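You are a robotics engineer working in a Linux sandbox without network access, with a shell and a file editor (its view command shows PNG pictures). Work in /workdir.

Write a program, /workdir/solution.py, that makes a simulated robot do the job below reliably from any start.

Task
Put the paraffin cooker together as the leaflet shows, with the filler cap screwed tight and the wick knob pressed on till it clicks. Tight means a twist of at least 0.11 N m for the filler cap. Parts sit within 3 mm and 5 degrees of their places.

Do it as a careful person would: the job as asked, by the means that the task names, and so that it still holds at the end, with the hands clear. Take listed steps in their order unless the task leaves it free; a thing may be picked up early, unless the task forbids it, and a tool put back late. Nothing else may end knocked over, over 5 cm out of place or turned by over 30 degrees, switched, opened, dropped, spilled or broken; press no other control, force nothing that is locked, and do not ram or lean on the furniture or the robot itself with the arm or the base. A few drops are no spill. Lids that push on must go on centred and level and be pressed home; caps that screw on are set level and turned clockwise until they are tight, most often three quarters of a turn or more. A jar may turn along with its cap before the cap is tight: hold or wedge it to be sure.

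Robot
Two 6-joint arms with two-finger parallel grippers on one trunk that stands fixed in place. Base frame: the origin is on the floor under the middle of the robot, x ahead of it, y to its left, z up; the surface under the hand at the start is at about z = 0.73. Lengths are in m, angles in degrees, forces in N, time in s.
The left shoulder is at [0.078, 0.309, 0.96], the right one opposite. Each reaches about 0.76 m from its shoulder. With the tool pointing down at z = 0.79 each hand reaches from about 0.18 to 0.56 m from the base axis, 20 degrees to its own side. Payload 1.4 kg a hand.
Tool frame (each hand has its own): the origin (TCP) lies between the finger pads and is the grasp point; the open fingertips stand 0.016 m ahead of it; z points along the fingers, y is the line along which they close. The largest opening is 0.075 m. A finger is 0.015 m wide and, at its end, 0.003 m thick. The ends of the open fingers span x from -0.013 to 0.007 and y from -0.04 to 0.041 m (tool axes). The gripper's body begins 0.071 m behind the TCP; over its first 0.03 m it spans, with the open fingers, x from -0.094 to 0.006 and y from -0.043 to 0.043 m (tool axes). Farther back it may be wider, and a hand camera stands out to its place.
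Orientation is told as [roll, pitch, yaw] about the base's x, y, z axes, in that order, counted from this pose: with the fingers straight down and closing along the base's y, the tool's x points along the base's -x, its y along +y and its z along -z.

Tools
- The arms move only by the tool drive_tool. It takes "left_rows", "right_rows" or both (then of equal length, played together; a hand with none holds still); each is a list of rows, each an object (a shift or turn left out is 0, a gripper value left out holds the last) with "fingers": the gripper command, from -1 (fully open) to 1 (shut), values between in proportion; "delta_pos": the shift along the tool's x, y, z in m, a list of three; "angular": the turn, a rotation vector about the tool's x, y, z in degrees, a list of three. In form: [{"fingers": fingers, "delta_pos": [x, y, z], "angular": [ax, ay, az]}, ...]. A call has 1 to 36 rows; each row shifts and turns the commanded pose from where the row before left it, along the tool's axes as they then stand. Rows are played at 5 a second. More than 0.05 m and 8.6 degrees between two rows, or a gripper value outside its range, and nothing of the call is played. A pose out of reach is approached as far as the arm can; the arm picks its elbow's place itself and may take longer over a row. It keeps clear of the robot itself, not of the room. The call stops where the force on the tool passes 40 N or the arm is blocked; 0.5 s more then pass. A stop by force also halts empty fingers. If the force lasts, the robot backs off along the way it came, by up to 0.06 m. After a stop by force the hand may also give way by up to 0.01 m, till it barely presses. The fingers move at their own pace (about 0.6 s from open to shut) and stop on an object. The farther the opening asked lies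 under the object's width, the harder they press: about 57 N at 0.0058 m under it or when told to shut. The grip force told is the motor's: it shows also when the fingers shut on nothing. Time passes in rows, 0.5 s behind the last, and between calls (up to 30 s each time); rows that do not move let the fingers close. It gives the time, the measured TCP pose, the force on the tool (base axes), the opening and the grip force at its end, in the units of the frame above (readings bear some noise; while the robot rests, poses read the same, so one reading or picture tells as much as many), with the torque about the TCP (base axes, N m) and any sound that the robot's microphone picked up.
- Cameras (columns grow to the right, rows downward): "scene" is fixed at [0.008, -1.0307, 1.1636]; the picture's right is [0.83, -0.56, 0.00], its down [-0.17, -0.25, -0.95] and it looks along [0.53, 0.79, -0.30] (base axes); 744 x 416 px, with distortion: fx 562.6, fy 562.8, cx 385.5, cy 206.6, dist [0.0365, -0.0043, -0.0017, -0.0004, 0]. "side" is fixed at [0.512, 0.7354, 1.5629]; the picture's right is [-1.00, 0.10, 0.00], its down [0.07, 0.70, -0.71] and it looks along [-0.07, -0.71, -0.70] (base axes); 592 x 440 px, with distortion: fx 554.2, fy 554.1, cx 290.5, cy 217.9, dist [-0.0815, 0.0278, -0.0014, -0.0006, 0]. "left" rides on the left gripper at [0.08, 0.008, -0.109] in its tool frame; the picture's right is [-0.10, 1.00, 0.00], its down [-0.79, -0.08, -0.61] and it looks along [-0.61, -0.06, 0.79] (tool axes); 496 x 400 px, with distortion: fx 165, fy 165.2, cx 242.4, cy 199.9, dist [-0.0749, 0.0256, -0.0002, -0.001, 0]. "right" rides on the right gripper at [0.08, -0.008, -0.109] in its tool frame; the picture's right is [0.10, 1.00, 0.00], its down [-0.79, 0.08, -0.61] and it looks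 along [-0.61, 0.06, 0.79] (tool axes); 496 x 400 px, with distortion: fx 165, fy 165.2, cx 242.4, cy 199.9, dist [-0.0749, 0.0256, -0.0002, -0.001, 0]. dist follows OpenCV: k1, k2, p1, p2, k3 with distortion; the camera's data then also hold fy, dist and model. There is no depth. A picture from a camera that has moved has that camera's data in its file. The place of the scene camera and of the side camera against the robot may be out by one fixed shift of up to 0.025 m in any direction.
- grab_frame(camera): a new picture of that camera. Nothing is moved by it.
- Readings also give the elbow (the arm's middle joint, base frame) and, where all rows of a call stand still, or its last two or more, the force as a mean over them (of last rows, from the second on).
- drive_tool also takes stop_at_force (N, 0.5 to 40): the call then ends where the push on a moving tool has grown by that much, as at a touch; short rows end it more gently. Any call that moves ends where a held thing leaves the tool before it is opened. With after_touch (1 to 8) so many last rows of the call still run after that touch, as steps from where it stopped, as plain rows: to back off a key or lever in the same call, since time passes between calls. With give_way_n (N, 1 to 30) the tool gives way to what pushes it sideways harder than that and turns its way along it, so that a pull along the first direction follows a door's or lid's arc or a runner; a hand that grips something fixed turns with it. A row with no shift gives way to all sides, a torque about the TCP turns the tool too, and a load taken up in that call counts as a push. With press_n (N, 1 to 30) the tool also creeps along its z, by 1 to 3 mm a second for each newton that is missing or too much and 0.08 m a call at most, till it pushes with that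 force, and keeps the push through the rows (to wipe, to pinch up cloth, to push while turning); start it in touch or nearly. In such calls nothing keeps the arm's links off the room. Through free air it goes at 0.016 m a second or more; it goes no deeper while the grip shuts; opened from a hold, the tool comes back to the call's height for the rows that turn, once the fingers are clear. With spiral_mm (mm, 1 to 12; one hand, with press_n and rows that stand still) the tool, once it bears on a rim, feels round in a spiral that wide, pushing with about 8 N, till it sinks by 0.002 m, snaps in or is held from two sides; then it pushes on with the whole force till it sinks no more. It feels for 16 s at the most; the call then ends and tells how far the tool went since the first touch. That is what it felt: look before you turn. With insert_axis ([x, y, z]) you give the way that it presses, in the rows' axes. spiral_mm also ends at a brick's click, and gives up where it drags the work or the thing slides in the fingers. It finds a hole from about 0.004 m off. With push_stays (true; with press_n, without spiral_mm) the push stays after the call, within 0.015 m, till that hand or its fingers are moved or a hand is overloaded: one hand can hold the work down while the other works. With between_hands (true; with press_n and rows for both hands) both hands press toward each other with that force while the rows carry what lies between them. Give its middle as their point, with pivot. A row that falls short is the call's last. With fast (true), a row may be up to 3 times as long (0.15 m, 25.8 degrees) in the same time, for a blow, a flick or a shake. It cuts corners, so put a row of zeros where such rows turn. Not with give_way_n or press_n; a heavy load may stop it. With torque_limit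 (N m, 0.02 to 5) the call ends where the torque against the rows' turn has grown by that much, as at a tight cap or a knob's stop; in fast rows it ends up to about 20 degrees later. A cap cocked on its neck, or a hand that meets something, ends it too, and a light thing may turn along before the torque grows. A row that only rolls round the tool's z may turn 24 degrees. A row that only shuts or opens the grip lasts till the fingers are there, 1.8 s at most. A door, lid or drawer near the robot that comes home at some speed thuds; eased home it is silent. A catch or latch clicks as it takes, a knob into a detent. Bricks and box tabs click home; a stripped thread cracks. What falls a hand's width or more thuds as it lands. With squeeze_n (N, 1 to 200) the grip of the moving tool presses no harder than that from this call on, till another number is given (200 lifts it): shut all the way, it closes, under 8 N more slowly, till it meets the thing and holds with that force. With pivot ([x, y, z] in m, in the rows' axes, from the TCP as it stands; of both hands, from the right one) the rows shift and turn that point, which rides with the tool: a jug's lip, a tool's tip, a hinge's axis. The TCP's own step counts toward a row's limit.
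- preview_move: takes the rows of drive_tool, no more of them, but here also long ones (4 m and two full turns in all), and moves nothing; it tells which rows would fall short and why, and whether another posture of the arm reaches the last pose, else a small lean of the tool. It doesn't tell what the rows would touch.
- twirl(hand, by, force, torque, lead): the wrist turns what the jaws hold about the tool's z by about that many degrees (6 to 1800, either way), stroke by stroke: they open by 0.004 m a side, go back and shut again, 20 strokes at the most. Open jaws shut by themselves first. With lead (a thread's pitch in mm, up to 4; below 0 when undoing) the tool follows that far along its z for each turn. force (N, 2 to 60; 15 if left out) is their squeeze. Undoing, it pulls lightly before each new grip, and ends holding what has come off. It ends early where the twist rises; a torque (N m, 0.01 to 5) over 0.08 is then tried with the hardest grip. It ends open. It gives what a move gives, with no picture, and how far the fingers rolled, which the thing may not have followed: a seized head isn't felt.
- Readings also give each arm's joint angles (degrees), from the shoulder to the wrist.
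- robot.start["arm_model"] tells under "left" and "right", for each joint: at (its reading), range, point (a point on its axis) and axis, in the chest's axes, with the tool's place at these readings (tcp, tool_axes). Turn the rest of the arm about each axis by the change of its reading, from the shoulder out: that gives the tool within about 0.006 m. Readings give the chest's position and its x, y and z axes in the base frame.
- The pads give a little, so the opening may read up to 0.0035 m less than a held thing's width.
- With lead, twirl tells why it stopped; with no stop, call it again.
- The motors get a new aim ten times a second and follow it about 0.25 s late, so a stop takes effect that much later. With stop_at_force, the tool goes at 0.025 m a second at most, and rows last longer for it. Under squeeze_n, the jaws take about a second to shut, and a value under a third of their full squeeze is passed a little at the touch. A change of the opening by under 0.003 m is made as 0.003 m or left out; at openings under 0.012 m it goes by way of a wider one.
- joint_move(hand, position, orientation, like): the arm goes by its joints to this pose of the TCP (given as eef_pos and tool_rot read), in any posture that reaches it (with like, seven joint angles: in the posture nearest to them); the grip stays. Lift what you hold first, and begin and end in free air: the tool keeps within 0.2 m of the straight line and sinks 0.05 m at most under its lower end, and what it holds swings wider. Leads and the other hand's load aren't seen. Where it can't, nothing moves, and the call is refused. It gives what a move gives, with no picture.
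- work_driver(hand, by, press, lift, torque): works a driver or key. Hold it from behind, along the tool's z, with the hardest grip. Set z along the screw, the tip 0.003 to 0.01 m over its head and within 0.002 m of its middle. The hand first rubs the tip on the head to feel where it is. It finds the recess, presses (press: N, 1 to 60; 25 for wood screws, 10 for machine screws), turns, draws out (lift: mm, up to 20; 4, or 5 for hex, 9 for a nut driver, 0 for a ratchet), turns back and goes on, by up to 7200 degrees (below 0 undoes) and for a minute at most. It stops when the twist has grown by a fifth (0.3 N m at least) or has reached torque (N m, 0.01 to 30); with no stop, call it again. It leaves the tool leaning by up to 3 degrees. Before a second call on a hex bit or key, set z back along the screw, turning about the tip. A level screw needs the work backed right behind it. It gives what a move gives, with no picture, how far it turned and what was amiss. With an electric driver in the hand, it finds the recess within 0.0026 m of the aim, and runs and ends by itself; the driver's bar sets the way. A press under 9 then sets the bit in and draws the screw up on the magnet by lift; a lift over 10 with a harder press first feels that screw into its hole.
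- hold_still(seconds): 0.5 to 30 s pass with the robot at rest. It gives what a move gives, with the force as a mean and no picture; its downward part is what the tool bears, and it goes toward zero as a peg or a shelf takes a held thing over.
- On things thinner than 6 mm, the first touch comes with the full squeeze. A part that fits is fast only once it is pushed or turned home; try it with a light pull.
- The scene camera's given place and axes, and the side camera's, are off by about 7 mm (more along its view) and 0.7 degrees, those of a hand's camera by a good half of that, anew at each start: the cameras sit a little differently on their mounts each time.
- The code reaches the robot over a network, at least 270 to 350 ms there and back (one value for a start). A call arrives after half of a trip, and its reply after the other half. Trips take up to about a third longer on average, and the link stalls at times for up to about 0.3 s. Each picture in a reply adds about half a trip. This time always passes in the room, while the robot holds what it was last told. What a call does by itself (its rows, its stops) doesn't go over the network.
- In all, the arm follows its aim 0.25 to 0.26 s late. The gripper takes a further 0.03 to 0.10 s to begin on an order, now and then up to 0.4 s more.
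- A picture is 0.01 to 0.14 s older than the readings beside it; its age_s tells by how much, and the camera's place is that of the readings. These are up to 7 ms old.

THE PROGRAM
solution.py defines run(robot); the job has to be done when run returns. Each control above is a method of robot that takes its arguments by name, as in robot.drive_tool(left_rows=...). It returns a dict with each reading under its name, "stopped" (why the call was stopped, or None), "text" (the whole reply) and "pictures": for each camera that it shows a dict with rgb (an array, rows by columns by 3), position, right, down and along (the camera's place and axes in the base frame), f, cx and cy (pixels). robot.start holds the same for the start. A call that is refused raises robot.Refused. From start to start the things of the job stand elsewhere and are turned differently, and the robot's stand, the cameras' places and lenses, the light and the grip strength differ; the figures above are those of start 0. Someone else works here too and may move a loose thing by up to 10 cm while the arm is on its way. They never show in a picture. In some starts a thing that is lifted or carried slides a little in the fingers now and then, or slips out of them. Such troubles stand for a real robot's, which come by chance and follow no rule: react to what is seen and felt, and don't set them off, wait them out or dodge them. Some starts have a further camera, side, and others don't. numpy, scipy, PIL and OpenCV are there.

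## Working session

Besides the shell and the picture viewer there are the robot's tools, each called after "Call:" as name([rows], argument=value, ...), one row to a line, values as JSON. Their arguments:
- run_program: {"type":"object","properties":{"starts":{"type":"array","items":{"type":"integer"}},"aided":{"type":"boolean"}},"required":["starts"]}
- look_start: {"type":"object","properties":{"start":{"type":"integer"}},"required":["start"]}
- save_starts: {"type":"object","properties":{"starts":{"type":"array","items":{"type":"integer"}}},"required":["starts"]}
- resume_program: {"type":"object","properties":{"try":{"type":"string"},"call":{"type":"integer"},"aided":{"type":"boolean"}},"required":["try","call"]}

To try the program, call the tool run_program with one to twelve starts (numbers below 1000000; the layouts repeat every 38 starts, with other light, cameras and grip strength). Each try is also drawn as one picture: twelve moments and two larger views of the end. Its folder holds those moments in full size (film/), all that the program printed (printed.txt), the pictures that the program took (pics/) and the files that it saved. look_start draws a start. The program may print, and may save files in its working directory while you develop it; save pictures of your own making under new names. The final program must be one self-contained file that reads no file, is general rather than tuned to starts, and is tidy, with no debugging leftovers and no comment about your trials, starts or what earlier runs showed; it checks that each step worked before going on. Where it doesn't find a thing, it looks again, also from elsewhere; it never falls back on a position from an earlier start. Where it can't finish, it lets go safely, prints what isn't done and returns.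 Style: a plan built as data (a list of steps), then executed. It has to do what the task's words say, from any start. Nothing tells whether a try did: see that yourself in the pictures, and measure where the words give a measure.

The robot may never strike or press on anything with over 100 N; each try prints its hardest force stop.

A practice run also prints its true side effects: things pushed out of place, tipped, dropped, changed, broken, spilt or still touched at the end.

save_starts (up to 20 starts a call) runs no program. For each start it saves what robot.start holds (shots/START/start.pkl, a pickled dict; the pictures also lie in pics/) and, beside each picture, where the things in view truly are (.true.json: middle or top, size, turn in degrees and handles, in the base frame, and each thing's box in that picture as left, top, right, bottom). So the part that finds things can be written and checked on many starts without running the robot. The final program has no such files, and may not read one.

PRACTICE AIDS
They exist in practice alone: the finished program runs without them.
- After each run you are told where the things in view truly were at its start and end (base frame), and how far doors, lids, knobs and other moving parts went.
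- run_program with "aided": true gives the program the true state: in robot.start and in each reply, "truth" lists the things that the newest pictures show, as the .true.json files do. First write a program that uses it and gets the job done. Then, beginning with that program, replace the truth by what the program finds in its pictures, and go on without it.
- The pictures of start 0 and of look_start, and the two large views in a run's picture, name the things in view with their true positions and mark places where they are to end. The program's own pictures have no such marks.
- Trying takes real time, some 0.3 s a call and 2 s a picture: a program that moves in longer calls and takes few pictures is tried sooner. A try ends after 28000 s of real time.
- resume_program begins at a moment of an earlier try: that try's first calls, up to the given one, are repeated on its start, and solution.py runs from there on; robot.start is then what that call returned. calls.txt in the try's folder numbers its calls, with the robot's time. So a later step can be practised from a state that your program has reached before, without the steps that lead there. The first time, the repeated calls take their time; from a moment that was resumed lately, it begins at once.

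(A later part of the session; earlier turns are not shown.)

Call:
run_program(starts=[1060,1061,1062,1063,1064,1065,1066,1067,1068,1069,1070,1071])

```text
start 1060: the program ran to its end; ended at 1393 s after 797 calls; force stops 0; side effects: none; picture: runs/034_start1060/film.png
truly, at the start (base frame, m): cooker tank middle [0.288, -0.042, 0.773], turned 2.0 degrees; wick carrier middle [0.273, 0.173, 0.749], turned 129.0 degrees; inner flame tube middle [0.513, 0.024, 0.772], turned -79.0 degrees; outer flame tube middle [0.21, -0.244, 0.772], turned -141.0 degrees; burner jacket middle [0.405, -0.485, 0.777], turned 159.0 degrees; flame spreader middle [0.288, -0.343, 0.744], turned 77.0 degrees; filler strainer middle [0.285, 0.325, 0.746], turned 31.0 degrees; cooker leg middle [0.359, 0.335, 0.798], turned -90.0 degrees; cooker leg middle [0.404, 0.335, 0.798], turned -90.0 degrees; cooker leg middle [0.449, 0.335, 0.798], turned -90.0 degrees; cooker leg middle [0.494, 0.335, 0.798], turned -90.0 degrees; cooker top middle [0.443, 0.191, 0.744], turned -94.0 degrees; pot stand middle [0.438, -0.275, 0.745], turned -88.0 degrees; filler cap middle [0.297, 0.25, 0.741], turned 15.0 degrees; wick knob middle [0.193, 0.233, 0.739], turned -133.0 degrees; blue mailer right inner wall middle [0.307, 0.535, 0.731], turned to 0.0 degrees (shut 90.0, open 0.0)
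truly, at the end (base frame, m): cooker tank middle [0.301, -0.06, 0.773], turned 6.0 degrees; wick carrier middle [0.301, -0.06, 0.799], turned 125.0 degrees; inner flame tube middle [0.301, -0.06, 0.844], turned -100.0 degrees; outer flame tube middle [0.301, -0.06, 0.838], turned -5.0 degrees; burner jacket middle [0.301, -0.061, 0.843], turned -136.0 degrees; flame spreader middle [0.301, -0.061, 0.89], turned 173.0 degrees; filler strainer middle [0.224, -0.068, 0.802], turned 55.0 degrees; cooker leg middle [0.363, -0.111, 0.842], turned -129.0 degrees; cooker leg middle [0.25, -0.122, 0.842], turned -129.0 degrees; cooker leg middle [0.352, 0.002, 0.842], turned -130.0 degrees; cooker leg middle [0.239, -0.01, 0.842], turned -120.0 degrees; cooker top middle [0.301, -0.061, 0.907], turned -84.0 degrees; pot stand middle [0.3, -0.061, 0.923], turned -84.0 degrees; filler cap middle [0.224, -0.068, 0.81], turned -9.0 degrees; wick knob middle [0.309, -0.137, 0.81], turned -41.0 degrees; blue mailer right inner wall middle [0.307, 0.535, 0.731], turned to 0.0 degrees (shut 90.0, open 0.0)
truly, parts that move: blue mailer right inner wall turns from 90 (shut) to 0 (open) degrees: 0 at the start, 0 to 0 on the way, 0 at the end
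put in outer flame tube: the outer flame tube is not where it was; trying again
put in leg 1: the leg 1 does not go into its place; trying again

start 1061: the program ran to its end; ended at 1217 s after 734 calls; force stops 0; side effects: none; picture: runs/034_start1061/film.png
truly, at the start (base frame, m): cooker tank middle [0.458, -0.091, 0.773], turned -91.0 degrees; wick carrier middle [0.405, -0.24, 0.749], turned 90.0 degrees; inner flame tube middle [0.295, -0.159, 0.772], turned -69.0 degrees; outer flame tube middle [0.381, -0.377, 0.772], turned 30.0 degrees; burner jacket middle [0.548, -0.491, 0.777], turned -94.0 degrees; flame spreader middle [0.414, -0.476, 0.744], turned -130.0 degrees; filler strainer middle [0.299, 0.13, 0.746], turned -179.0 degrees; cooker leg middle [0.46, 0.285, 0.798], turned -90.0 degrees; cooker leg middle [0.505, 0.285, 0.798], turned -90.0 degrees; cooker leg middle [0.55, 0.285, 0.798], turned -90.0 degrees; cooker leg middle [0.595, 0.285, 0.798], turned -90.0 degrees; cooker top middle [0.527, 0.134, 0.744], turned -87.0 degrees; pot stand middle [0.542, -0.317, 0.745], turned -90.0 degrees; filler cap middle [0.295, 0.006, 0.741], turned 85.0 degrees; wick knob middle [0.354, 0.375, 0.739], turned 104.0 degrees; blue mailer right front ear middle [0.324, 0.553, 0.731], turned to -0.0 degrees (shut 90.0, open 0.0)
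truly, at the end (base frame, m): cooker tank middle [0.458, -0.091, 0.773], turned -89.0 degrees; wick carrier middle [0.457, -0.091, 0.799], turned 92.0 degrees; inner flame tube middle [0.458, -0.09, 0.844], turned -83.0 degrees; outer flame tube middle [0.458, -0.091, 0.838], turned 76.0 degrees; burner jacket middle [0.458, -0.09, 0.843], turned -48.0 degrees; flame spreader middle [0.459, -0.09, 0.89], turned -70.0 degrees; filler strainer middle [0.457, -0.014, 0.802], turned 147.0 degrees; cooker leg middle [0.515, -0.147, 0.842], turned -134.0 degrees; cooker leg middle [0.402, -0.148, 0.842], turned -135.0 degrees; cooker leg middle [0.514, -0.033, 0.842], turned -135.0 degrees; cooker leg middle [0.401, -0.035, 0.842], turned -134.0 degrees; cooker top middle [0.458, -0.091, 0.907], turned -89.0 degrees; pot stand middle [0.459, -0.091, 0.923], turned -89.0 degrees; filler cap middle [0.457, -0.014, 0.81], turned 74.0 degrees; wick knob middle [0.381, -0.092, 0.81], turned 89.0 degrees; blue mailer right front ear middle [0.324, 0.553, 0.731], turned to -0.0 degrees (shut 90.0, open 0.0)
truly, parts that move: blue mailer right front ear turns from 90 (shut) to 0 (open) degrees: -0 at the start, -0 to -0 on the way, -0 at the end; blue mailer right inner wall turns from 90 (shut) to 0 (open) degrees: 0 at the start, 0 to 0 on the way, 0 at the end
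put in filler cap: the filler cap does not go into its place; trying again

start 1062: the program ran to its end; ended at 1101 s after 587 calls; force stops 0; side effects: none; picture: runs/034_start1062/film.png
truly, at the start (base frame, m): cooker tank middle [0.384, -0.058, 0.773], turned -90.0 degrees; wick carrier middle [0.53, -0.042, 0.749], turned -99.0 degrees; inner flame tube middle [0.252, -0.424, 0.772], turned -36.0 degrees; outer flame tube middle [0.248, -0.299, 0.772], turned 71.0 degrees; burner jacket middle [0.404, -0.477, 0.777], turned 35.0 degrees; flame spreader middle [0.238, -0.189, 0.744], turned 12.0 degrees; filler strainer middle [0.577, 0.277, 0.746], turned 69.0 degrees; cooker leg middle [0.36, 0.335, 0.798], turned -90.0 degrees; cooker leg middle [0.405, 0.335, 0.798], turned -90.0 degrees; cooker leg middle [0.45, 0.335, 0.798], turned -90.0 degrees; cooker leg middle [0.495, 0.335, 0.798], turned -90.0 degrees; cooker top middle [0.408, 0.166, 0.744], turned -89.0 degrees; pot stand middle [0.428, -0.278, 0.745], turned -95.0 degrees; filler cap middle [0.233, 0.303, 0.741], turned -86.0 degrees; wick knob middle [0.246, 0.374, 0.739], turned -153.0 degrees; candle pack middle [0.422, 0.448, 0.748], turned 0.0 degrees
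truly, at the end (base frame, m): cooker tank middle [0.388, -0.064, 0.773], turned -95.0 degrees; inner flame tube middle [0.389, -0.064, 0.844], turned 18.0 degrees; outer flame tube middle [0.389, -0.064, 0.838], turned 111.0 degrees; burner jacket middle [0.388, -0.065, 0.843], turned 105.0 degrees; flame spreader middle [0.389, -0.064, 0.89], turned 37.0 degrees; filler strainer middle [0.396, 0.013, 0.802], turned 18.0 degrees; cooker leg middle [0.439, -0.125, 0.842], turned -140.0 degrees; cooker leg middle [0.45, -0.012, 0.842], turned -140.0 degrees; cooker leg middle [0.326, -0.115, 0.842], turned -140.0 degrees; cooker leg middle [0.337, -0.002, 0.842], turned -140.0 degrees; cooker top middle [0.388, -0.064, 0.907], turned -95.0 degrees; pot stand middle [0.388, -0.062, 0.923], turned -95.0 degrees; filler cap middle [0.395, 0.013, 0.811], turned -133.0 degrees; wick knob middle [0.311, -0.056, 0.81], turned 126.0 degrees; blue mailer right inner wall middle [0.307, 0.535, 0.731], turned to 0.0 degrees (shut 90.0, open 0.0); blue mailer right wall top middle [0.307, 0.566, 0.731], turned to 0.0 degrees (shut 90.0, open 0.0)
truly, parts that move: blue mailer right inner wall turns from 90 (shut) to 0 (open) degrees: 0 at the start, 0 to 0 on the way, 0 at the end; blue mailer right wall top turns from 90 (shut) to 0 (open) degrees: 0 at the start, 0 to 0 on the way, 0 at the end
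put in wick carrier: the right hand cannot bring the wick carrier there; trying again

start 1063: the program ran to its end; ended at 1045 s after 558 calls; force stops 0; side effects: none; picture: runs/034_start1063/film.png
truly, at the start (base frame, m): cooker tank middle [0.372, -0.195, 0.773], turned -90.0 degrees; wick carrier middle [0.297, 0.111, 0.749], turned 25.0 degrees; inner flame tube middle [0.207, -0.305, 0.772], turned -6.0 degrees; outer flame tube middle [0.283, -0.377, 0.772], turned 172.0 degrees; burner jacket middle [0.461, -0.631, 0.777], turned -174.0 degrees; flame spreader middle [0.274, -0.472, 0.744], turned -45.0 degrees; filler strainer middle [0.236, 0.215, 0.746], turned -63.0 degrees; cooker leg middle [0.36, 0.185, 0.798], turned -90.0 degrees; cooker leg middle [0.405, 0.185, 0.798], turned -90.0 degrees; cooker leg middle [0.45, 0.185, 0.798], turned -90.0 degrees; cooker leg middle [0.495, 0.185, 0.798], turned -90.0 degrees; cooker top middle [0.46, 0.037, 0.744], turned -92.0 degrees; pot stand middle [0.444, -0.433, 0.745], turned -90.0 degrees; filler cap middle [0.513, -0.16, 0.741], turned -2.0 degrees; wick knob middle [0.202, -0.002, 0.739], turned -105.0 degrees; blue mailer right inner wall middle [0.307, 0.385, 0.731], turned to 0.0 degrees (shut 90.0, open 0.0)
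truly, at the end (base frame, m): cooker tank middle [0.379, -0.192, 0.773], turned -93.0 degrees; wick carrier middle [0.379, -0.192, 0.799], turned -24.0 degrees; inner flame tube middle [0.38, -0.192, 0.844], turned -12.0 degrees; outer flame tube middle [0.379, -0.192, 0.838], turned -130.0 degrees; burner jacket middle [0.38, -0.192, 0.843], turned -101.0 degrees; flame spreader middle [0.379, -0.191, 0.89], turned 26.0 degrees; filler strainer middle [0.384, -0.115, 0.802], turned -127.0 degrees; cooker leg middle [0.433, -0.251, 0.842], turned -108.0 degrees; cooker leg middle [0.32, -0.245, 0.842], turned -94.0 degrees; cooker leg middle [0.439, -0.138, 0.842], turned -124.0 degrees; cooker leg middle [0.326, -0.132, 0.842], turned -124.0 degrees; cooker top middle [0.38, -0.191, 0.907], turned -93.0 degrees; pot stand middle [0.38, -0.191, 0.923], turned -93.0 degrees; filler cap middle [0.383, -0.115, 0.81], turned 25.0 degrees; wick knob middle [0.303, -0.188, 0.81], turned 165.0 degrees; blue mailer right front ear middle [0.224, 0.453, 0.731], turned to -0.0 degrees (shut 90.0, open 0.0)
truly, parts that move: blue mailer right inner wall turns from 90 (shut) to 0 (open) degrees: 0 at the start, 0 to 0 on the way, 0 at the end; blue mailer right front ear turns from 90 (shut) to 0 (open) degrees: -0 at the start, -0 to -0 on the way, -0 at the end; blue mailer right outer wall turns from 90 (shut) to 0 (open) degrees: -0 at the start, -0 to -0 on the way, -0 at the end
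put in inner flame tube: the inner flame tube is not where it was; trying again

start 1064: the program ran to its end; ended at 1068 s after 603 calls; force stops 0; side effects: none; picture: runs/034_start1064/film.png
truly, at the start (base frame, m): cooker tank middle [0.512, -0.084, 0.773], turned -92.0 degrees; wick carrier middle [0.429, 0.08, 0.749], turned 94.0 degrees; inner flame tube middle [0.428, -0.343, 0.772], turned -24.0 degrees; outer flame tube middle [0.356, -0.163, 0.772], turned -173.0 degrees; burner jacket middle [0.435, -0.524, 0.777], turned 17.0 degrees; flame spreader middle [0.527, -0.253, 0.744], turned 0.0 degrees; filler strainer middle [0.446, 0.218, 0.746], turned -21.0 degrees; cooker leg middle [0.51, 0.285, 0.798], turned -90.0 degrees; cooker leg middle [0.555, 0.285, 0.798], turned -90.0 degrees; cooker leg middle [0.6, 0.285, 0.798], turned -90.0 degrees; cooker leg middle [0.645, 0.285, 0.798], turned -90.0 degrees; cooker top middle [0.597, 0.146, 0.744], turned -91.0 degrees; pot stand middle [0.615, -0.523, 0.745], turned -85.0 degrees; filler cap middle [0.368, -0.066, 0.741], turned 142.0 degrees; wick knob middle [0.383, 0.249, 0.739], turned 153.0 degrees; blue mailer right front ear middle [0.374, 0.553, 0.731], turned to -0.0 degrees (shut 90.0, open 0.0)
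truly, at the end (base frame, m): cooker tank middle [0.517, -0.088, 0.773], turned -97.0 degrees; wick carrier middle [0.516, -0.087, 0.799], turned 71.0 degrees; inner flame tube middle [0.517, -0.087, 0.844], turned -1.0 degrees; outer flame tube middle [0.517, -0.087, 0.838], turned -149.0 degrees; burner jacket middle [0.517, -0.088, 0.843], turned 69.0 degrees; flame spreader middle [0.517, -0.087, 0.89], turned 23.0 degrees; filler strainer middle [0.527, -0.012, 0.802], turned -44.0 degrees; cooker leg middle [0.565, -0.151, 0.842], turned -143.0 degrees; cooker leg middle [0.58, -0.039, 0.842], turned -142.0 degrees; cooker leg middle [0.453, -0.136, 0.842], turned -128.0 degrees; cooker leg middle [0.468, -0.024, 0.842], turned -141.0 degrees; cooker top middle [0.517, -0.088, 0.907], turned -97.0 degrees; pot stand middle [0.517, -0.087, 0.923], turned -97.0 degrees; filler cap middle [0.527, -0.011, 0.81], turned 149.0 degrees; wick knob middle [0.44, -0.078, 0.81], turned 131.0 degrees; blue mailer right inner wall middle [0.457, 0.485, 0.731], turned to 0.0 degrees (shut 90.0, open 0.0)
truly, parts that move: blue mailer right front ear turns from 90 (shut) to 0 (open) degrees: -0 at the start, -0 to -0 on the way, -0 at the end; blue mailer right inner wall turns from 90 (shut) to 0 (open) degrees: 0 at the start, 0 to 0 on the way, 0 at the end
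put in filler cap: the outer flame tube is not where it was; trying again
put in pot stand: the pot stand slipped out of the fingers; trying again

start 1065: the program ran to its end; ended at 1369 s after 685 calls; force stops 0; side effects: none; picture: runs/034_start1065/film.png
truly, at the start (base frame, m): cooker tank middle [0.487, -0.1, 0.773], turned -91.0 degrees; wick carrier middle [0.386, 0.114, 0.749], turned 140.0 degrees; inner flame tube middle [0.326, 0.038, 0.772], turned 1.0 degrees; outer flame tube middle [0.36, -0.291, 0.772], turned -58.0 degrees; burner jacket middle [0.501, -0.529, 0.777], turned 82.0 degrees; flame spreader middle [0.349, -0.39, 0.744], turned 29.0 degrees; filler strainer middle [0.316, -0.072, 0.746], turned 8.0 degrees; cooker leg middle [0.46, 0.285, 0.798], turned -90.0 degrees; cooker leg middle [0.505, 0.285, 0.798], turned -90.0 degrees; cooker leg middle [0.55, 0.285, 0.798], turned -90.0 degrees; cooker leg middle [0.595, 0.285, 0.798], turned -90.0 degrees; cooker top middle [0.542, 0.146, 0.744], turned -89.0 degrees; pot stand middle [0.553, -0.353, 0.745], turned -92.0 degrees; filler cap middle [0.336, 0.31, 0.741], turned -12.0 degrees; wick knob middle [0.558, 0.331, 0.739], turned -142.0 degrees; blue mailer right inner wall middle [0.407, 0.485, 0.731], turned to 0.0 degrees (shut 90.0, open 0.0)
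truly, at the end (base frame, m): cooker tank middle [0.487, -0.099, 0.773], turned -89.0 degrees; wick carrier middle [0.487, -0.099, 0.799], turned 139.0 degrees; inner flame tube middle [0.488, -0.099, 0.844], turned -29.0 degrees; outer flame tube middle [0.488, -0.099, 0.838], turned -27.0 degrees; burner jacket middle [0.488, -0.1, 0.843], turned 144.0 degrees; flame spreader middle [0.488, -0.099, 0.89], turned 90.0 degrees; filler strainer middle [0.486, -0.022, 0.802], turned -5.0 degrees; cooker leg middle [0.544, -0.155, 0.842], turned -134.0 degrees; cooker leg middle [0.543, -0.042, 0.842], turned -134.0 degrees; cooker leg middle [0.431, -0.157, 0.842], turned -134.0 degrees; cooker leg middle [0.43, -0.044, 0.842], turned -134.0 degrees; cooker top middle [0.488, -0.099, 0.907], turned -89.0 degrees; pot stand middle [0.486, -0.1, 0.923], turned -89.0 degrees; filler cap middle [0.486, -0.022, 0.81], turned -117.0 degrees; wick knob middle [0.41, -0.1, 0.81], turned 68.0 degrees; blue mailer right front ear middle [0.324, 0.553, 0.731], turned to -0.0 degrees (shut 90.0, open 0.0)
truly, parts that move: blue mailer right inner wall turns from 90 (shut) to 0 (open) degrees: 0 at the start, 0 to 0 on the way, 0 at the end; blue mailer right front ear turns from 90 (shut) to 0 (open) degrees: -0 at the start, -0 to -0 on the way, -0 at the end
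put in wick knob: the wick knob is not where it was; trying again
put in wick knob: the wick knob is not where it was; trying again
put in wick knob: the wick knob is not where it was; trying again
put in wick knob: the wick knob is not where it was; trying again
put in wick knob: the wick knob is not where it was; trying again

start 1066: the program ran to its end; ended at 1549 s after 816 calls; force stops 0; side effects: none; picture: runs/034_start1066/film.png
truly, at the start (base frame, m): cooker tank middle [0.421, -0.006, 0.773], turned -87.0 degrees; wick carrier middle [0.311, 0.181, 0.749], turned 94.0 degrees; inner flame tube middle [0.259, -0.189, 0.772], turned -84.0 degrees; outer flame tube middle [0.263, -0.062, 0.772], turned 161.0 degrees; burner jacket middle [0.463, -0.379, 0.777], turned 177.0 degrees; flame spreader middle [0.323, -0.333, 0.744], turned -140.0 degrees; filler strainer middle [0.28, 0.235, 0.746], turned 80.0 degrees; cooker leg middle [0.41, 0.385, 0.798], turned -90.0 degrees; cooker leg middle [0.455, 0.385, 0.798], turned -90.0 degrees; cooker leg middle [0.5, 0.385, 0.798], turned -90.0 degrees; cooker leg middle [0.545, 0.385, 0.798], turned -90.0 degrees; cooker top middle [0.456, 0.225, 0.744], turned -91.0 degrees; pot stand middle [0.492, -0.217, 0.745], turned -90.0 degrees; filler cap middle [0.613, 0.421, 0.741], turned -100.0 degrees; wick knob middle [0.339, 0.447, 0.739], turned -74.0 degrees; blue mailer right inner wall middle [0.357, 0.585, 0.731], turned to 0.0 degrees (shut 90.0, open 0.0)
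truly, at the end (base frame, m): cooker tank middle [0.422, -0.005, 0.773], turned -93.0 degrees; wick carrier middle [0.422, -0.005, 0.799], turned 75.0 degrees; inner flame tube middle [0.422, -0.005, 0.844], turned -118.0 degrees; outer flame tube middle [0.422, -0.004, 0.838], turned 149.0 degrees; burner jacket middle [0.421, -0.005, 0.843], turned -138.0 degrees; flame spreader middle [0.421, -0.005, 0.89], turned -128.0 degrees; filler strainer middle [0.426, 0.072, 0.802], turned 107.0 degrees; cooker leg middle [0.475, -0.065, 0.842], turned -138.0 degrees; cooker leg middle [0.482, 0.048, 0.842], turned -138.0 degrees; cooker leg middle [0.362, -0.059, 0.842], turned -139.0 degrees; cooker leg middle [0.369, 0.055, 0.842], turned -150.0 degrees; cooker top middle [0.306, 0.204, 0.744], turned -121.0 degrees; pot stand middle [0.492, -0.217, 0.745], turned -90.0 degrees; filler cap middle [0.426, 0.072, 0.81], turned -165.0 degrees; wick knob middle [0.345, -0.001, 0.81], turned -108.0 degrees; blue mailer right inner wall middle [0.357, 0.585, 0.731], turned to 0.0 degrees (shut 90.0, open 0.0)
truly, parts that move: blue mailer right inner wall turns from 90 (shut) to 0 (open) degrees: 0 at the start, 0 to 0 on the way, 0 at the end
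put in outer flame tube: the outer flame tube slipped out of the fingers; trying again
put in burner jacket: the burner jacket is not where it was; trying again
put in cooker top: the top's sockets are not to be seen; trying again
put in cooker top: the top's sockets are not to be seen; trying again
put in cooker top: the top's sockets are not to be seen; trying again
put in cooker top: the top's sockets are not to be seen; trying again
put in cooker top: the top's sockets are not to be seen; trying again
put in cooker top: the top's sockets are not to be seen; trying again
put in cooker top: the top's sockets are not to be seen; trying again
Stopped: the top's sockets are not to be seen. Not done: put in cooker top, put in pot stand

start 1067: the program ran to its end; ended at 1822 s after 865 calls; force stops 0; side effects: none; picture: runs/034_start1067/film.png
truly, at the start (base frame, m): cooker tank middle [0.473, -0.129, 0.773], turned -90.0 degrees; wick carrier middle [0.377, 0.101, 0.749], turned 143.0 degrees; inner flame tube middle [0.331, -0.194, 0.772], turned 152.0 degrees; outer flame tube middle [0.409, -0.324, 0.772], turned 124.0 degrees; burner jacket middle [0.488, -0.527, 0.777], turned 174.0 degrees; flame spreader middle [0.647, -0.083, 0.744], turned 2.0 degrees; filler strainer middle [0.368, 0.22, 0.746], turned 103.0 degrees; cooker leg middle [0.51, 0.285, 0.798], turned -90.0 degrees; cooker leg middle [0.555, 0.285, 0.798], turned -90.0 degrees; cooker leg middle [0.6, 0.285, 0.798], turned -90.0 degrees; cooker leg middle [0.645, 0.285, 0.798], turned -90.0 degrees; cooker top middle [0.584, 0.132, 0.744], turned -87.0 degrees; pot stand middle [0.572, -0.34, 0.745], turned 92.0 degrees; filler cap middle [0.42, 0.29,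 0.741], turned -103.0 degrees; wick knob middle [0.442, 0.035, 0.739], turned -69.0 degrees; blue mailer right front ear middle [0.374, 0.553, 0.731], turned to -0.0 degrees (shut 90.0, open 0.0)
truly, at the end (base frame, m): cooker tank middle [0.471, -0.127, 0.773], turned -86.0 degrees; wick carrier middle [0.471, -0.127, 0.799], turned 100.0 degrees; inner flame tube middle [0.471, -0.127, 0.844], turned 156.0 degrees; outer flame tube middle [0.471, -0.127, 0.838], turned 43.0 degrees; burner jacket middle [0.472, -0.127, 0.843], turned 145.0 degrees; flame spreader middle [0.471, -0.127, 0.89], turned -40.0 degrees; filler strainer middle [0.465, -0.05, 0.802], turned 13.0 degrees; cooker leg middle [0.531, -0.179, 0.842], turned -142.0 degrees; cooker leg middle [0.418, -0.187, 0.842], turned -132.0 degrees; cooker leg middle [0.523, -0.066, 0.842], turned -131.0 degrees; cooker leg middle [0.41, -0.074, 0.842], turned -131.0 degrees; cooker top middle [0.471, -0.127, 0.907], turned -86.0 degrees; pot stand middle [0.47, -0.126, 0.923], turned 95.0 degrees; filler cap middle [0.465, -0.05, 0.81], turned -160.0 degrees; wick knob middle [0.394, -0.133, 0.81], turned -110.0 degrees; blue mailer right front ear middle [0.374, 0.553, 0.731], turned to -0.0 degrees (shut 90.0, open 0.0)
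truly, parts that move: blue mailer right front ear turns from 90 (shut) to 0 (open) degrees: -0 at the start, -0 to -0 on the way, -0 at the end; blue mailer right inner wall turns from 90 (shut) to 0 (open) degrees: 0 at the start, 0 to 0 on the way, 0 at the end
put in filler strainer: the filler strainer is not where it was; trying again
put in outer flame tube: the outer flame tube slipped out of the fingers; trying again
put in burner jacket: the burner jacket slipped out of the fingers; trying again
put in burner jacket: the burner jacket did not stay where it was left; trying again

start 1068: the program ran to its end; ended at 980 s after 529 calls; force stops 0; side effects: none; picture: runs/034_start1068/film.png
truly, at the start (base frame, m): cooker tank middle [0.376, -0.189, 0.773], turned -87.0 degrees; wick carrier middle [0.215, -0.223, 0.749], turned -127.0 degrees; inner flame tube middle [0.26, -0.552, 0.772], turned 42.0 degrees; outer flame tube middle [0.258, -0.47, 0.772], turned -179.0 degrees; burner jacket middle [0.357, -0.575, 0.777], turned -90.0 degrees; flame spreader middle [0.297, -0.344, 0.744], turned -78.0 degrees; filler strainer middle [0.529, -0.153, 0.746], turned 37.0 degrees; cooker leg middle [0.36, 0.185, 0.798], turned -90.0 degrees; cooker leg middle [0.405, 0.185, 0.798], turned -90.0 degrees; cooker leg middle [0.45, 0.185, 0.798], turned -90.0 degrees; cooker leg middle [0.495, 0.185, 0.798], turned -90.0 degrees; cooker top middle [0.437, 0.04, 0.744], turned -90.0 degrees; pot stand middle [0.442, -0.417, 0.745], turned -90.0 degrees; filler cap middle [0.23, 0.085, 0.741], turned 24.0 degrees; wick knob middle [0.248, 0.256, 0.739], turned -125.0 degrees; blue mailer right inner wall middle [0.307, 0.385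, 0.731], turned to 0.0 degrees (shut 90.0, open 0.0)
truly, at the end (base frame, m): cooker tank middle [0.38, -0.189, 0.773], turned -89.0 degrees; wick carrier middle [0.379, -0.189, 0.799], turned -79.0 degrees; inner flame tube middle [0.379, -0.189, 0.844], turned 73.0 degrees; outer flame tube middle [0.378, -0.189, 0.838], turned -88.0 degrees; burner jacket middle [0.38, -0.189, 0.843], turned -28.0 degrees; flame spreader middle [0.378, -0.189, 0.89], turned -33.0 degrees; filler strainer middle [0.378, -0.112, 0.802], turned 53.0 degrees; cooker leg middle [0.437, -0.245, 0.842], turned -120.0 degrees; cooker leg middle [0.324, -0.247, 0.842], turned -90.0 degrees; cooker leg middle [0.435, -0.132, 0.842], turned -122.0 degrees; cooker leg middle [0.322, -0.133, 0.842], turned -121.0 degrees; cooker top middle [0.38, -0.189, 0.907], turned -89.0 degrees; pot stand middle [0.379, -0.189, 0.923], turned -89.0 degrees; filler cap middle [0.378, -0.112, 0.81], turned 10.0 degrees; wick knob middle [0.303, -0.19, 0.81], turned -154.0 degrees; blue mailer right front ear middle [0.224, 0.453, 0.731], turned to -0.0 degrees (shut 90.0, open 0.0)
truly, parts that move: blue mailer right inner wall turns from 90 (shut) to 0 (open) degrees: 0 at the start, 0 to 0 on the way, 0 at the end; blue mailer right wall top turns from 90 (shut) to 0 (open) degrees: 0 at the start, 0 to 0 on the way, 0 at the end; blue mailer right front ear turns from 90 (shut) to 0 (open) degrees: -0 at the start, -0 to -0 on the way, -0 at the end

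start 1069: the program ran to its end; ended at 1254 s after 659 calls; force stops 0; side effects: none; picture: runs/034_start1069/film.png
truly, at the start (base frame, m): cooker tank middle [0.5, -0.147, 0.773], turned -90.0 degrees; wick carrier middle [0.359, 0.011, 0.749], turned -23.0 degrees; inner flame tube middle [0.312, -0.16, 0.772], turned 70.0 degrees; outer flame tube middle [0.33, -0.361, 0.772], turned 103.0 degrees; burner jacket middle [0.37, -0.469, 0.777], turned 98.0 degrees; flame spreader middle [0.308, -0.269, 0.744], turned 121.0 degrees; filler strainer middle [0.308, -0.086, 0.746], turned -130.0 degrees; cooker leg middle [0.46, 0.235, 0.798], turned -90.0 degrees; cooker leg middle [0.505, 0.235, 0.798], turned -90.0 degrees; cooker leg middle [0.55, 0.235, 0.798], turned -90.0 degrees; cooker leg middle [0.595, 0.235, 0.798], turned -90.0 degrees; cooker top middle [0.537, 0.083, 0.744], turned -90.0 degrees; pot stand middle [0.56, -0.4, 0.745], turned -92.0 degrees; filler cap middle [0.343, 0.178, 0.741], turned -132.0 degrees; wick knob middle [0.735, 0.133, 0.739], turned -27.0 degrees; blue mailer right inner wall middle [0.407, 0.435, 0.731], turned to 0.0 degrees (shut 90.0, open 0.0)
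truly, at the end (base frame, m): cooker tank middle [0.503, -0.15, 0.773], turned -88.0 degrees; wick carrier middle [0.503, -0.151, 0.799], turned -117.0 degrees; inner flame tube middle [0.503, -0.151, 0.844], turned 41.0 degrees; outer flame tube middle [0.503, -0.151, 0.838], turned 151.0 degrees; burner jacket middle [0.503, -0.15, 0.843], turned 148.0 degrees; flame spreader middle [0.504, -0.15, 0.89], turned -176.0 degrees; filler strainer middle [0.499, -0.074, 0.802], turned -169.0 degrees; cooker leg middle [0.561, -0.205, 0.842], turned -88.0 degrees; cooker leg middle [0.448, -0.209, 0.842], turned -133.0 degrees; cooker leg middle [0.557, -0.091, 0.842], turned -132.0 degrees; cooker leg middle [0.444, -0.096, 0.842], turned -119.0 degrees; cooker top middle [0.503, -0.151, 0.907], turned -88.0 degrees; pot stand middle [0.504, -0.15, 0.923], turned -87.0 degrees; filler cap middle [0.499, -0.073, 0.81], turned -129.0 degrees; wick knob middle [0.426, -0.154, 0.81], turned -48.0 degrees; blue mailer right front ear middle [0.324, 0.503, 0.731], turned to -0.0 degrees (shut 90.0, open 0.0)
truly, parts that move: blue mailer right inner wall turns from 90 (shut) to 0 (open) degrees: 0 at the start, 0 to 0 on the way, 0 at the end; blue mailer right front ear turns from 90 (shut) to 0 (open) degrees: -0 at the start, -0 to -0 on the way, -0 at the end
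put in wick carrier: the wick carrier slipped out of the fingers; trying again

start 1070: the program ran to its end; ended at 1120 s after 597 calls; force stops 0; side effects: none; picture: runs/034_start1070/film.png
truly, at the start (base frame, m): cooker tank middle [0.307, -0.109, 0.773], turned -89.0 degrees; wick carrier middle [0.208, 0.122, 0.749], turned 18.0 degrees; inner flame tube middle [0.234, -0.394, 0.772], turned -102.0 degrees; outer flame tube middle [0.238, -0.32, 0.772], turned -180.0 degrees; burner jacket middle [0.199, -0.528, 0.777], turned -10.0 degrees; flame spreader middle [0.33, -0.507, 0.744], turned -33.0 degrees; filler strainer middle [0.247, 0.033, 0.746], turned 97.0 degrees; cooker leg middle [0.31, 0.285, 0.798], turned -90.0 degrees; cooker leg middle [0.355, 0.285, 0.798], turned -90.0 degrees; cooker leg middle [0.4, 0.285, 0.798], turned -90.0 degrees; cooker leg middle [0.445, 0.285, 0.798], turned -90.0 degrees; cooker top middle [0.392, 0.129, 0.744], turned -91.0 degrees; pot stand middle [0.411, -0.336, 0.745], turned -86.0 degrees; filler cap middle [0.395, 0.326, 0.741], turned 91.0 degrees; wick knob middle [0.251, 0.211, 0.739], turned -80.0 degrees; candle pack middle [0.372, 0.398, 0.748], turned 0.0 degrees
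truly, at the end (base frame, m): cooker tank middle [0.312, -0.1, 0.773], turned -95.0 degrees; wick carrier middle [0.312, -0.1, 0.799], turned -63.0 degrees; inner flame tube middle [0.312, -0.099, 0.844], turned -3.0 degrees; outer flame tube middle [0.311, -0.1, 0.838], turned -96.0 degrees; burner jacket middle [0.312, -0.099, 0.843], turned 137.0 degrees; flame spreader middle [0.312, -0.1, 0.89], turned 36.0 degrees; filler strainer middle [0.32, -0.024, 0.802], turned 105.0 degrees; cooker leg middle [0.364, -0.162, 0.842], turned -96.0 degrees; cooker leg middle [0.251, -0.151, 0.842], turned -141.0 degrees; cooker leg middle [0.374, -0.049, 0.842], turned -141.0 degrees; cooker leg middle [0.261, -0.038, 0.842], turned -141.0 degrees; cooker top middle [0.312, -0.1, 0.907], turned -95.0 degrees; pot stand middle [0.311, -0.102, 0.923], turned -5.0 degrees; filler cap middle [0.32, -0.023, 0.81], turned -36.0 degrees; wick knob middle [0.236, -0.093, 0.81], turned -26.0 degrees; blue mailer right inner wall middle [0.257, 0.485, 0.731], turned to 0.0 degrees (shut 90.0, open 0.0)
truly, parts that move: blue mailer right inner wall turns from 90 (shut) to 0 (open) degrees: 0 at the start, 0 to 0 on the way, 0 at the end
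put in pot stand: the pot stand is off centre; trying again

start 1071: the program ran to its end; ended at 1019 s after 561 calls; force stops 0; side effects: none; picture: runs/034_start1071/film.png
truly, at the start (base frame, m): cooker tank middle [0.449, -0.004, 0.773], turned -89.0 degrees; wick carrier middle [0.324, 0.172, 0.749], turned -44.0 degrees; inner flame tube middle [0.635, -0.084, 0.772], turned 30.0 degrees; outer flame tube middle [0.38, -0.284, 0.772], turned -49.0 degrees; burner jacket middle [0.529, -0.383, 0.777], turned -4.0 degrees; flame spreader middle [0.323, -0.185, 0.744], turned -82.0 degrees; filler strainer middle [0.286, 0.093, 0.746], turned -172.0 degrees; cooker leg middle [0.46, 0.385, 0.798], turned -90.0 degrees; cooker leg middle [0.505, 0.385, 0.798], turned -90.0 degrees; cooker leg middle [0.55, 0.385, 0.798], turned -90.0 degrees; cooker leg middle [0.595, 0.385, 0.798], turned -90.0 degrees; cooker top middle [0.523, 0.224, 0.744], turned -86.0 degrees; pot stand middle [0.536, -0.218, 0.745], turned -91.0 degrees; filler cap middle [0.296, 0.242, 0.741], turned -77.0 degrees; wick knob middle [0.72, 0.305, 0.739], turned 154.0 degrees; blue mailer right inner wall middle [0.407, 0.585, 0.731], turned to 0.0 degrees (shut 90.0, open 0.0)
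truly, at the end (base frame, m): cooker tank middle [0.449, 0.0, 0.773], turned -84.0 degrees; wick carrier middle [0.449, 0.0, 0.799], turned -55.0 degrees; inner flame tube middle [0.449, 0.0, 0.844], turned 51.0 degrees; outer flame tube middle [0.449, 0.0, 0.838], turned -13.0 degrees; burner jacket middle [0.45, -0.001, 0.843], turned 47.0 degrees; flame spreader middle [0.45, 0.0, 0.89], turned -76.0 degrees; filler strainer middle [0.44, 0.076, 0.802], turned -151.0 degrees; cooker leg middle [0.511, -0.051, 0.842], turned -129.0 degrees; cooker leg middle [0.499, 0.062, 0.842], turned -130.0 degrees; cooker leg middle [0.386, 0.05, 0.842], turned -143.0 degrees; cooker top middle [0.449, -0.001, 0.907], turned -84.0 degrees; pot stand middle [0.45, 0.001, 0.923], turned -83.0 degrees; filler cap middle [0.441, 0.076, 0.81], turned -86.0 degrees; wick knob middle [0.372, -0.009, 0.81], turned 131.0 degrees; blue mailer right inner wall middle [0.407, 0.585, 0.731], turned to 0.0 degrees (shut 90.0, open 0.0); blue mailer right front ear middle [0.324, 0.653, 0.731], turned to -0.0 degrees (shut 90.0, open 0.0)
truly, parts that move: blue mailer right inner wall turns from 90 (shut) to 0 (open) degrees: 0 at the start, 0 to 0 on the way, 0 at the end; blue mailer right front ear turns from 90 (shut) to 0 (open) degrees: -0 at the start, -0 to -0 on the way, -0 at the end
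```

```bash
cd /workdir; cmp solution.py v/solution_034.py && echo same; ls runs/034_start1066 runs/034_start1066/pics | head -150; tail -40 runs/034_start1066/printed.txt
```

```text
same
runs/034_start1066:
calls.txt
film
film.png
pics
printed.txt
solution.py

runs/034_start1066/pics:
000_left.json
000_left.png
000_right.json
000_right.png
000_scene.json
000_scene.png
000_side.json
000_side.png
004_left.json
004_left.png
006_left.json
006_left.png
009_left.json
009_left.png
011_left.json
011_left.png
014_left.json
014_left.png
016_left.json
016_left.png
019_left.json
019_left.png
023_right.json
023_right.png
026_right.json
026_right.png
028_right.json
028_right.png
031_right.json
031_right.png
033_right.json
033_right.png
036_right.json
036_right.png
038_right.json
038_right.png
044_left.json
044_left.png
047_left.json
047_left.png
054_left.json
054_left.png
057_left.json
057_left.png
078_left.json
078_left.png
082_left.json
082_left.png
085_left.json
085_left.png
091_left.json
091_left.png
096_left.json
096_left.png
114_left.json
114_left.png
117_left.json
117_left.png
132_left.json
132_left.png
135_left.json
135_left.png
141_left.json
141_left.png
144_left.json
144_left.png
159_left.json
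159_left.png
164_right.json
164_right.png
171_left.json
171_left.png
180_left.json
180_left.png
188_left.json
188_left.png
196_left.json
196_left.png
204_left.json
204_left.png
212_left.json
212_left.png
226_left.json
226_left.png
240_left.json
240_left.png
245_right.json
245_right.png
249_right.json
249_right.png
255_right.json
255_right.png
258_right.json
258_right.png
277_right.json
277_right.png
281_right.json
281_right.png
284_right.json
284_right.png
289_right.json
289_right.png
292_right.json
292_right.png
308_right.json
308_right.png
312_right.json
312_right.png
315_right.json
315_right.png
323_right.json
323_right.png
325_right.json
325_right.png
330_left.json
330_left.png
333_right.json
333_right.png
335_right.json
335_right.png
338_right.json
338_right.png
341_right.json
341_right.png
344_right.json
344_right.png
349_right.json
349_right.png
352_right.json
352_right.png
366_right.json
366_right.png
369_right.json
369_right.png
372_right.json
372_right.png
375_right.json
375_right.png
377_right.json
377_right.png
379_right.json
put in outer flame tube: the outer flame tube slipped out of the fingers; trying again
put in burner jacket: the burner jacket is not where it was; trying again
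put in cooker top: the top's sockets are not to be seen; trying again
put in cooker top: the top's sockets are not to be seen; trying again
put in cooker top: the top's sockets are not to be seen; trying again
put in cooker top: the top's sockets are not to be seen; trying again
put in cooker top: the top's sockets are not to be seen; trying again
put in cooker top: the top's sockets are not to be seen; trying again
put in cooker top: the top's sockets are not to be seen; trying again
Stopped: the top's sockets are not to be seen. Not done: put in cooker top, put in pot stand
```

```bash
cd /workdir; grep -n "def find_sockets" -A120 src/work.py
```

```text
334:    def find_sockets(self, hand):
335-        """The other hand looks under the held top to see how its sockets stand."""
336-        part, other = hand.held, self.other(hand)
337-        other.jaws(WIDEST)
338-        room, views = self.room(other), []
339-        for far, bearing, aside, lean in itertools.product((0.21, 0.25, 0.3), YAWS, (-0.6, 0, 0.6), (62, 72)):
340-            R = attitude(bearing + aside, lean * DEG)
341-            T = frame(part.place - far * rot_z(bearing)[:, 0] + 0.008 * UP - R @ other.eye[:3, 3], R)
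342-            cost = other.strain(room, [T], other.load, 8) + 8 * far + 0.5 * abs(aside) + span(other.tool, T)[0]
343-            views += [(cost, T)] if np.isfinite(cost) else []
344-        looks = 0
345-        for _, T in sorted(views, key=lambda view: view[0]):
346-            try:
347-                self.go(other, T)
348-            except NoWay:
349-                continue
350-            shot, looks = self.look(other, self.tank), looks + 1
351-            if self.find_heading(part, TOP_SOCKETS, [shot], 90) > 0.2:
352-                part.kind = TOP_ASIDE
353-                good = self.follow(shot, part).good
354-                part.kind = TOP
355-                if good:
356-                    return self.park(other)
357-            if looks == 4:
358-                break
359-        raise Trouble("the top's sockets are not to be seen")
360-
361-    # ----- fallen parts
362-
363-    def tippings(self, part, T, rest, rolls=(0,)):
364-        """The ways of taking a fallen part with the frame T so as to leave it tilted by `rest`; the easiest first.
365-
366-        The fingers close across its axis: on a level line, or on one rolled about the axis.
367-        """
368-        kind, falls, tilt, found = part.kind, part.kind.falls, tilt_of(T), []
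369-        tipped = rest < tilt - 30 * DEG
370-        bearings = YAWS[::2] if np.sin(tilt) < 0.2 else [np.arctan2(T[1, 2], T[0, 2])]
371-        frames = [frame(T[:3, 3], rot_z(bearing) @ rot_y(tilt)) for bearing in bearings]
372-        if falls.reversible:
373-            frames.append(kind.reversed(frames[0]))
374-        rooms = {hand: self.room(hand, part, parked=True, extra=[(T, kind)]) for hand in self.hands}
375-        for grip, sense, lean, spare, roll in itertools.product(
376-                falls.grips, (1, -1), TIPPING_LEANS, {0, falls.spare * tipped * (rest < 2)}, rolls):
377-            last_lean = lean + sense * (tilt - rest - spare)
378-            if max(abs(lean) * np.cos(roll), abs(last_lean) * tipped * (0.7 if kind is LEG else 1)) > 57 * DEG:
379-                continue
380-            R = rot_y(-tilt) @ attitude(np.pi * (sense < 0), lean)
381-            hold = frame(grip.tip * UP + R @ (grip.offset - PINCH), R)
382-            for lying, (hand, room) in itertools.product(frames, rooms.items()):
383-                rolled = turned(lying, roll)
384-                landing = kind.resting(rest + spare) @ inverse(rolled if tipped else lying) @ T
385-                way = Tipping(hand, grip, lean, T, rolled @ hold, landing, kind.resting(rest))
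386-                tool = T @ inverse(way.held)
387-                if not roll or span(tool, rolled @ hold)[0] < 0.007:
388-                    poses = tool, shifted(tool, way.clearing(kind, T))
389-                    way.cost = (hand.strain(room, poses, hand.bare(grip.opening), 1)
390-                                + (lean - 0.1) ** 2 + (last_lean - 0.1) ** 2 + 0.4 * bool(spare) + abs(roll)
391-                                + 0.2 * falls.grips.index(grip) + 1.5 * self.setbacks[part, hand, lean])
392-                    found.append(way)
393-        return sorted((way for way in found if np.isfinite(way.cost)), key=lambda way: way.cost)
394-
395-    def tipping_seats(self, part, rest, goal):
396-        """Where a fallen part may be left tilted by `rest`."""
397-        seats = self.free_seats(part, part.place * [0, 0.8, 1] + [0.45, 0, 0], rest > 0)
398-        if part.kind is LEG and not rest:
399-            return [seat for seat in seats if seat.base is self.rack] + [goal]
400-        return seats[:60:3]
401-
402-    def landings(self, part, way, seats):
403-        """The strain, seat and heading for each place at which a part that is held this way can be left."""
404-        hand, setting = way.hand, way.landing @ inverse(way.held)
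405-        room, bare = self.room(hand, part, parked=True), hand.bare(way.grip.release)
406-        laden = hand.laden(way.grip.release, part.kind, way.held)
407-        for seat, turn in itertools.product(seats, YAWS[::2]):
408-            poses = rising(turned(seat.frame(seat.floor), turn) @ setting, seat.rise)
409-            strain = hand.strain(room, poses, bare if seat.base else laden, 3)
410-            if np.isfinite(strain):
411-                yield strain, seat, turn
412-
413-    def tipping_plan(self, part, rest, rolls, goal):
414-        """A way to take a fallen part and a seat to leave it on, tilted by `rest`, from where it can go on; or None."""
415-        seats, plans = self.tipping_seats(part, rest, goal), []
416-        for way in self.tippings(part, part.world, rest, rolls)[:40]:
417-            plans += [(way.cost + strain + (seat is not goal), way, seat, turn)
418-                      for strain, seat, turn in self.landings(part, way, seats)]
419-            if len({plan[1] for plan in plans}) == 4:
420-                break
421-        onward = {less: self.tipping_seats(part, less, goal)[:5] for less in part.kind.falls.lesser(rest)}
422-        tried = set()
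423-        for _, way, seat, turn in sorted(plans, key=lambda plan: plan[0]):
424-            if not rest:
425-                return way, seat
426-            if (seat, turn) not in tried and len(tried) < 120:
427-                tried.add((seat, turn))
428-                T = turned(seat.frame(0), turn) @ way.rest
429-                if any(any(self.landings(part, after, onward[less])) for less in onward
430-                       for after in self.tippings(part, T, less)[:8] if after.cost < 5):
431-                    return way, Seat(None, seat.at[:2] / MM, turns=[turn])
432-        return None
433-
434-    def righting_move(self, part, goal):
435-        """A way and a seat that turn a fallen part toward upright, or else lay it where there is room for that."""
436-        tilt = min(part.kind.falls.tilts, key=lambda tilt: abs(tilt - tilt_of(part.world)))
437-        plans = []
438-        for rolls, rest in itertools.product(([0], ROLLS), (*part.kind.falls.lesser(tilt), tilt)):
439-            plans += filter(None, [self.tipping_plan(part, rest, rolls, goal)])
440-            if plans and plans[-1][0].cost < 5:
441-                break
442-        return min(plans, key=lambda plan: plan[0].cost, default=None)
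443-
444-    # ----- going by stages
445-
446-    def fetch(self, part, seat):
447-        """Takes a part so that it can be brought to its seat; if need be it is first freed, stood up or moved."""
448-        for _ in range(7):
449-            move = self.righting_move(part, seat) if part.lies else self.upright_move(part, seat)
450-            if move is None:
451-                self.dislodge(part, seat)
452-            else:
453-                way, stage = move
454-                self.take(part, way)
```

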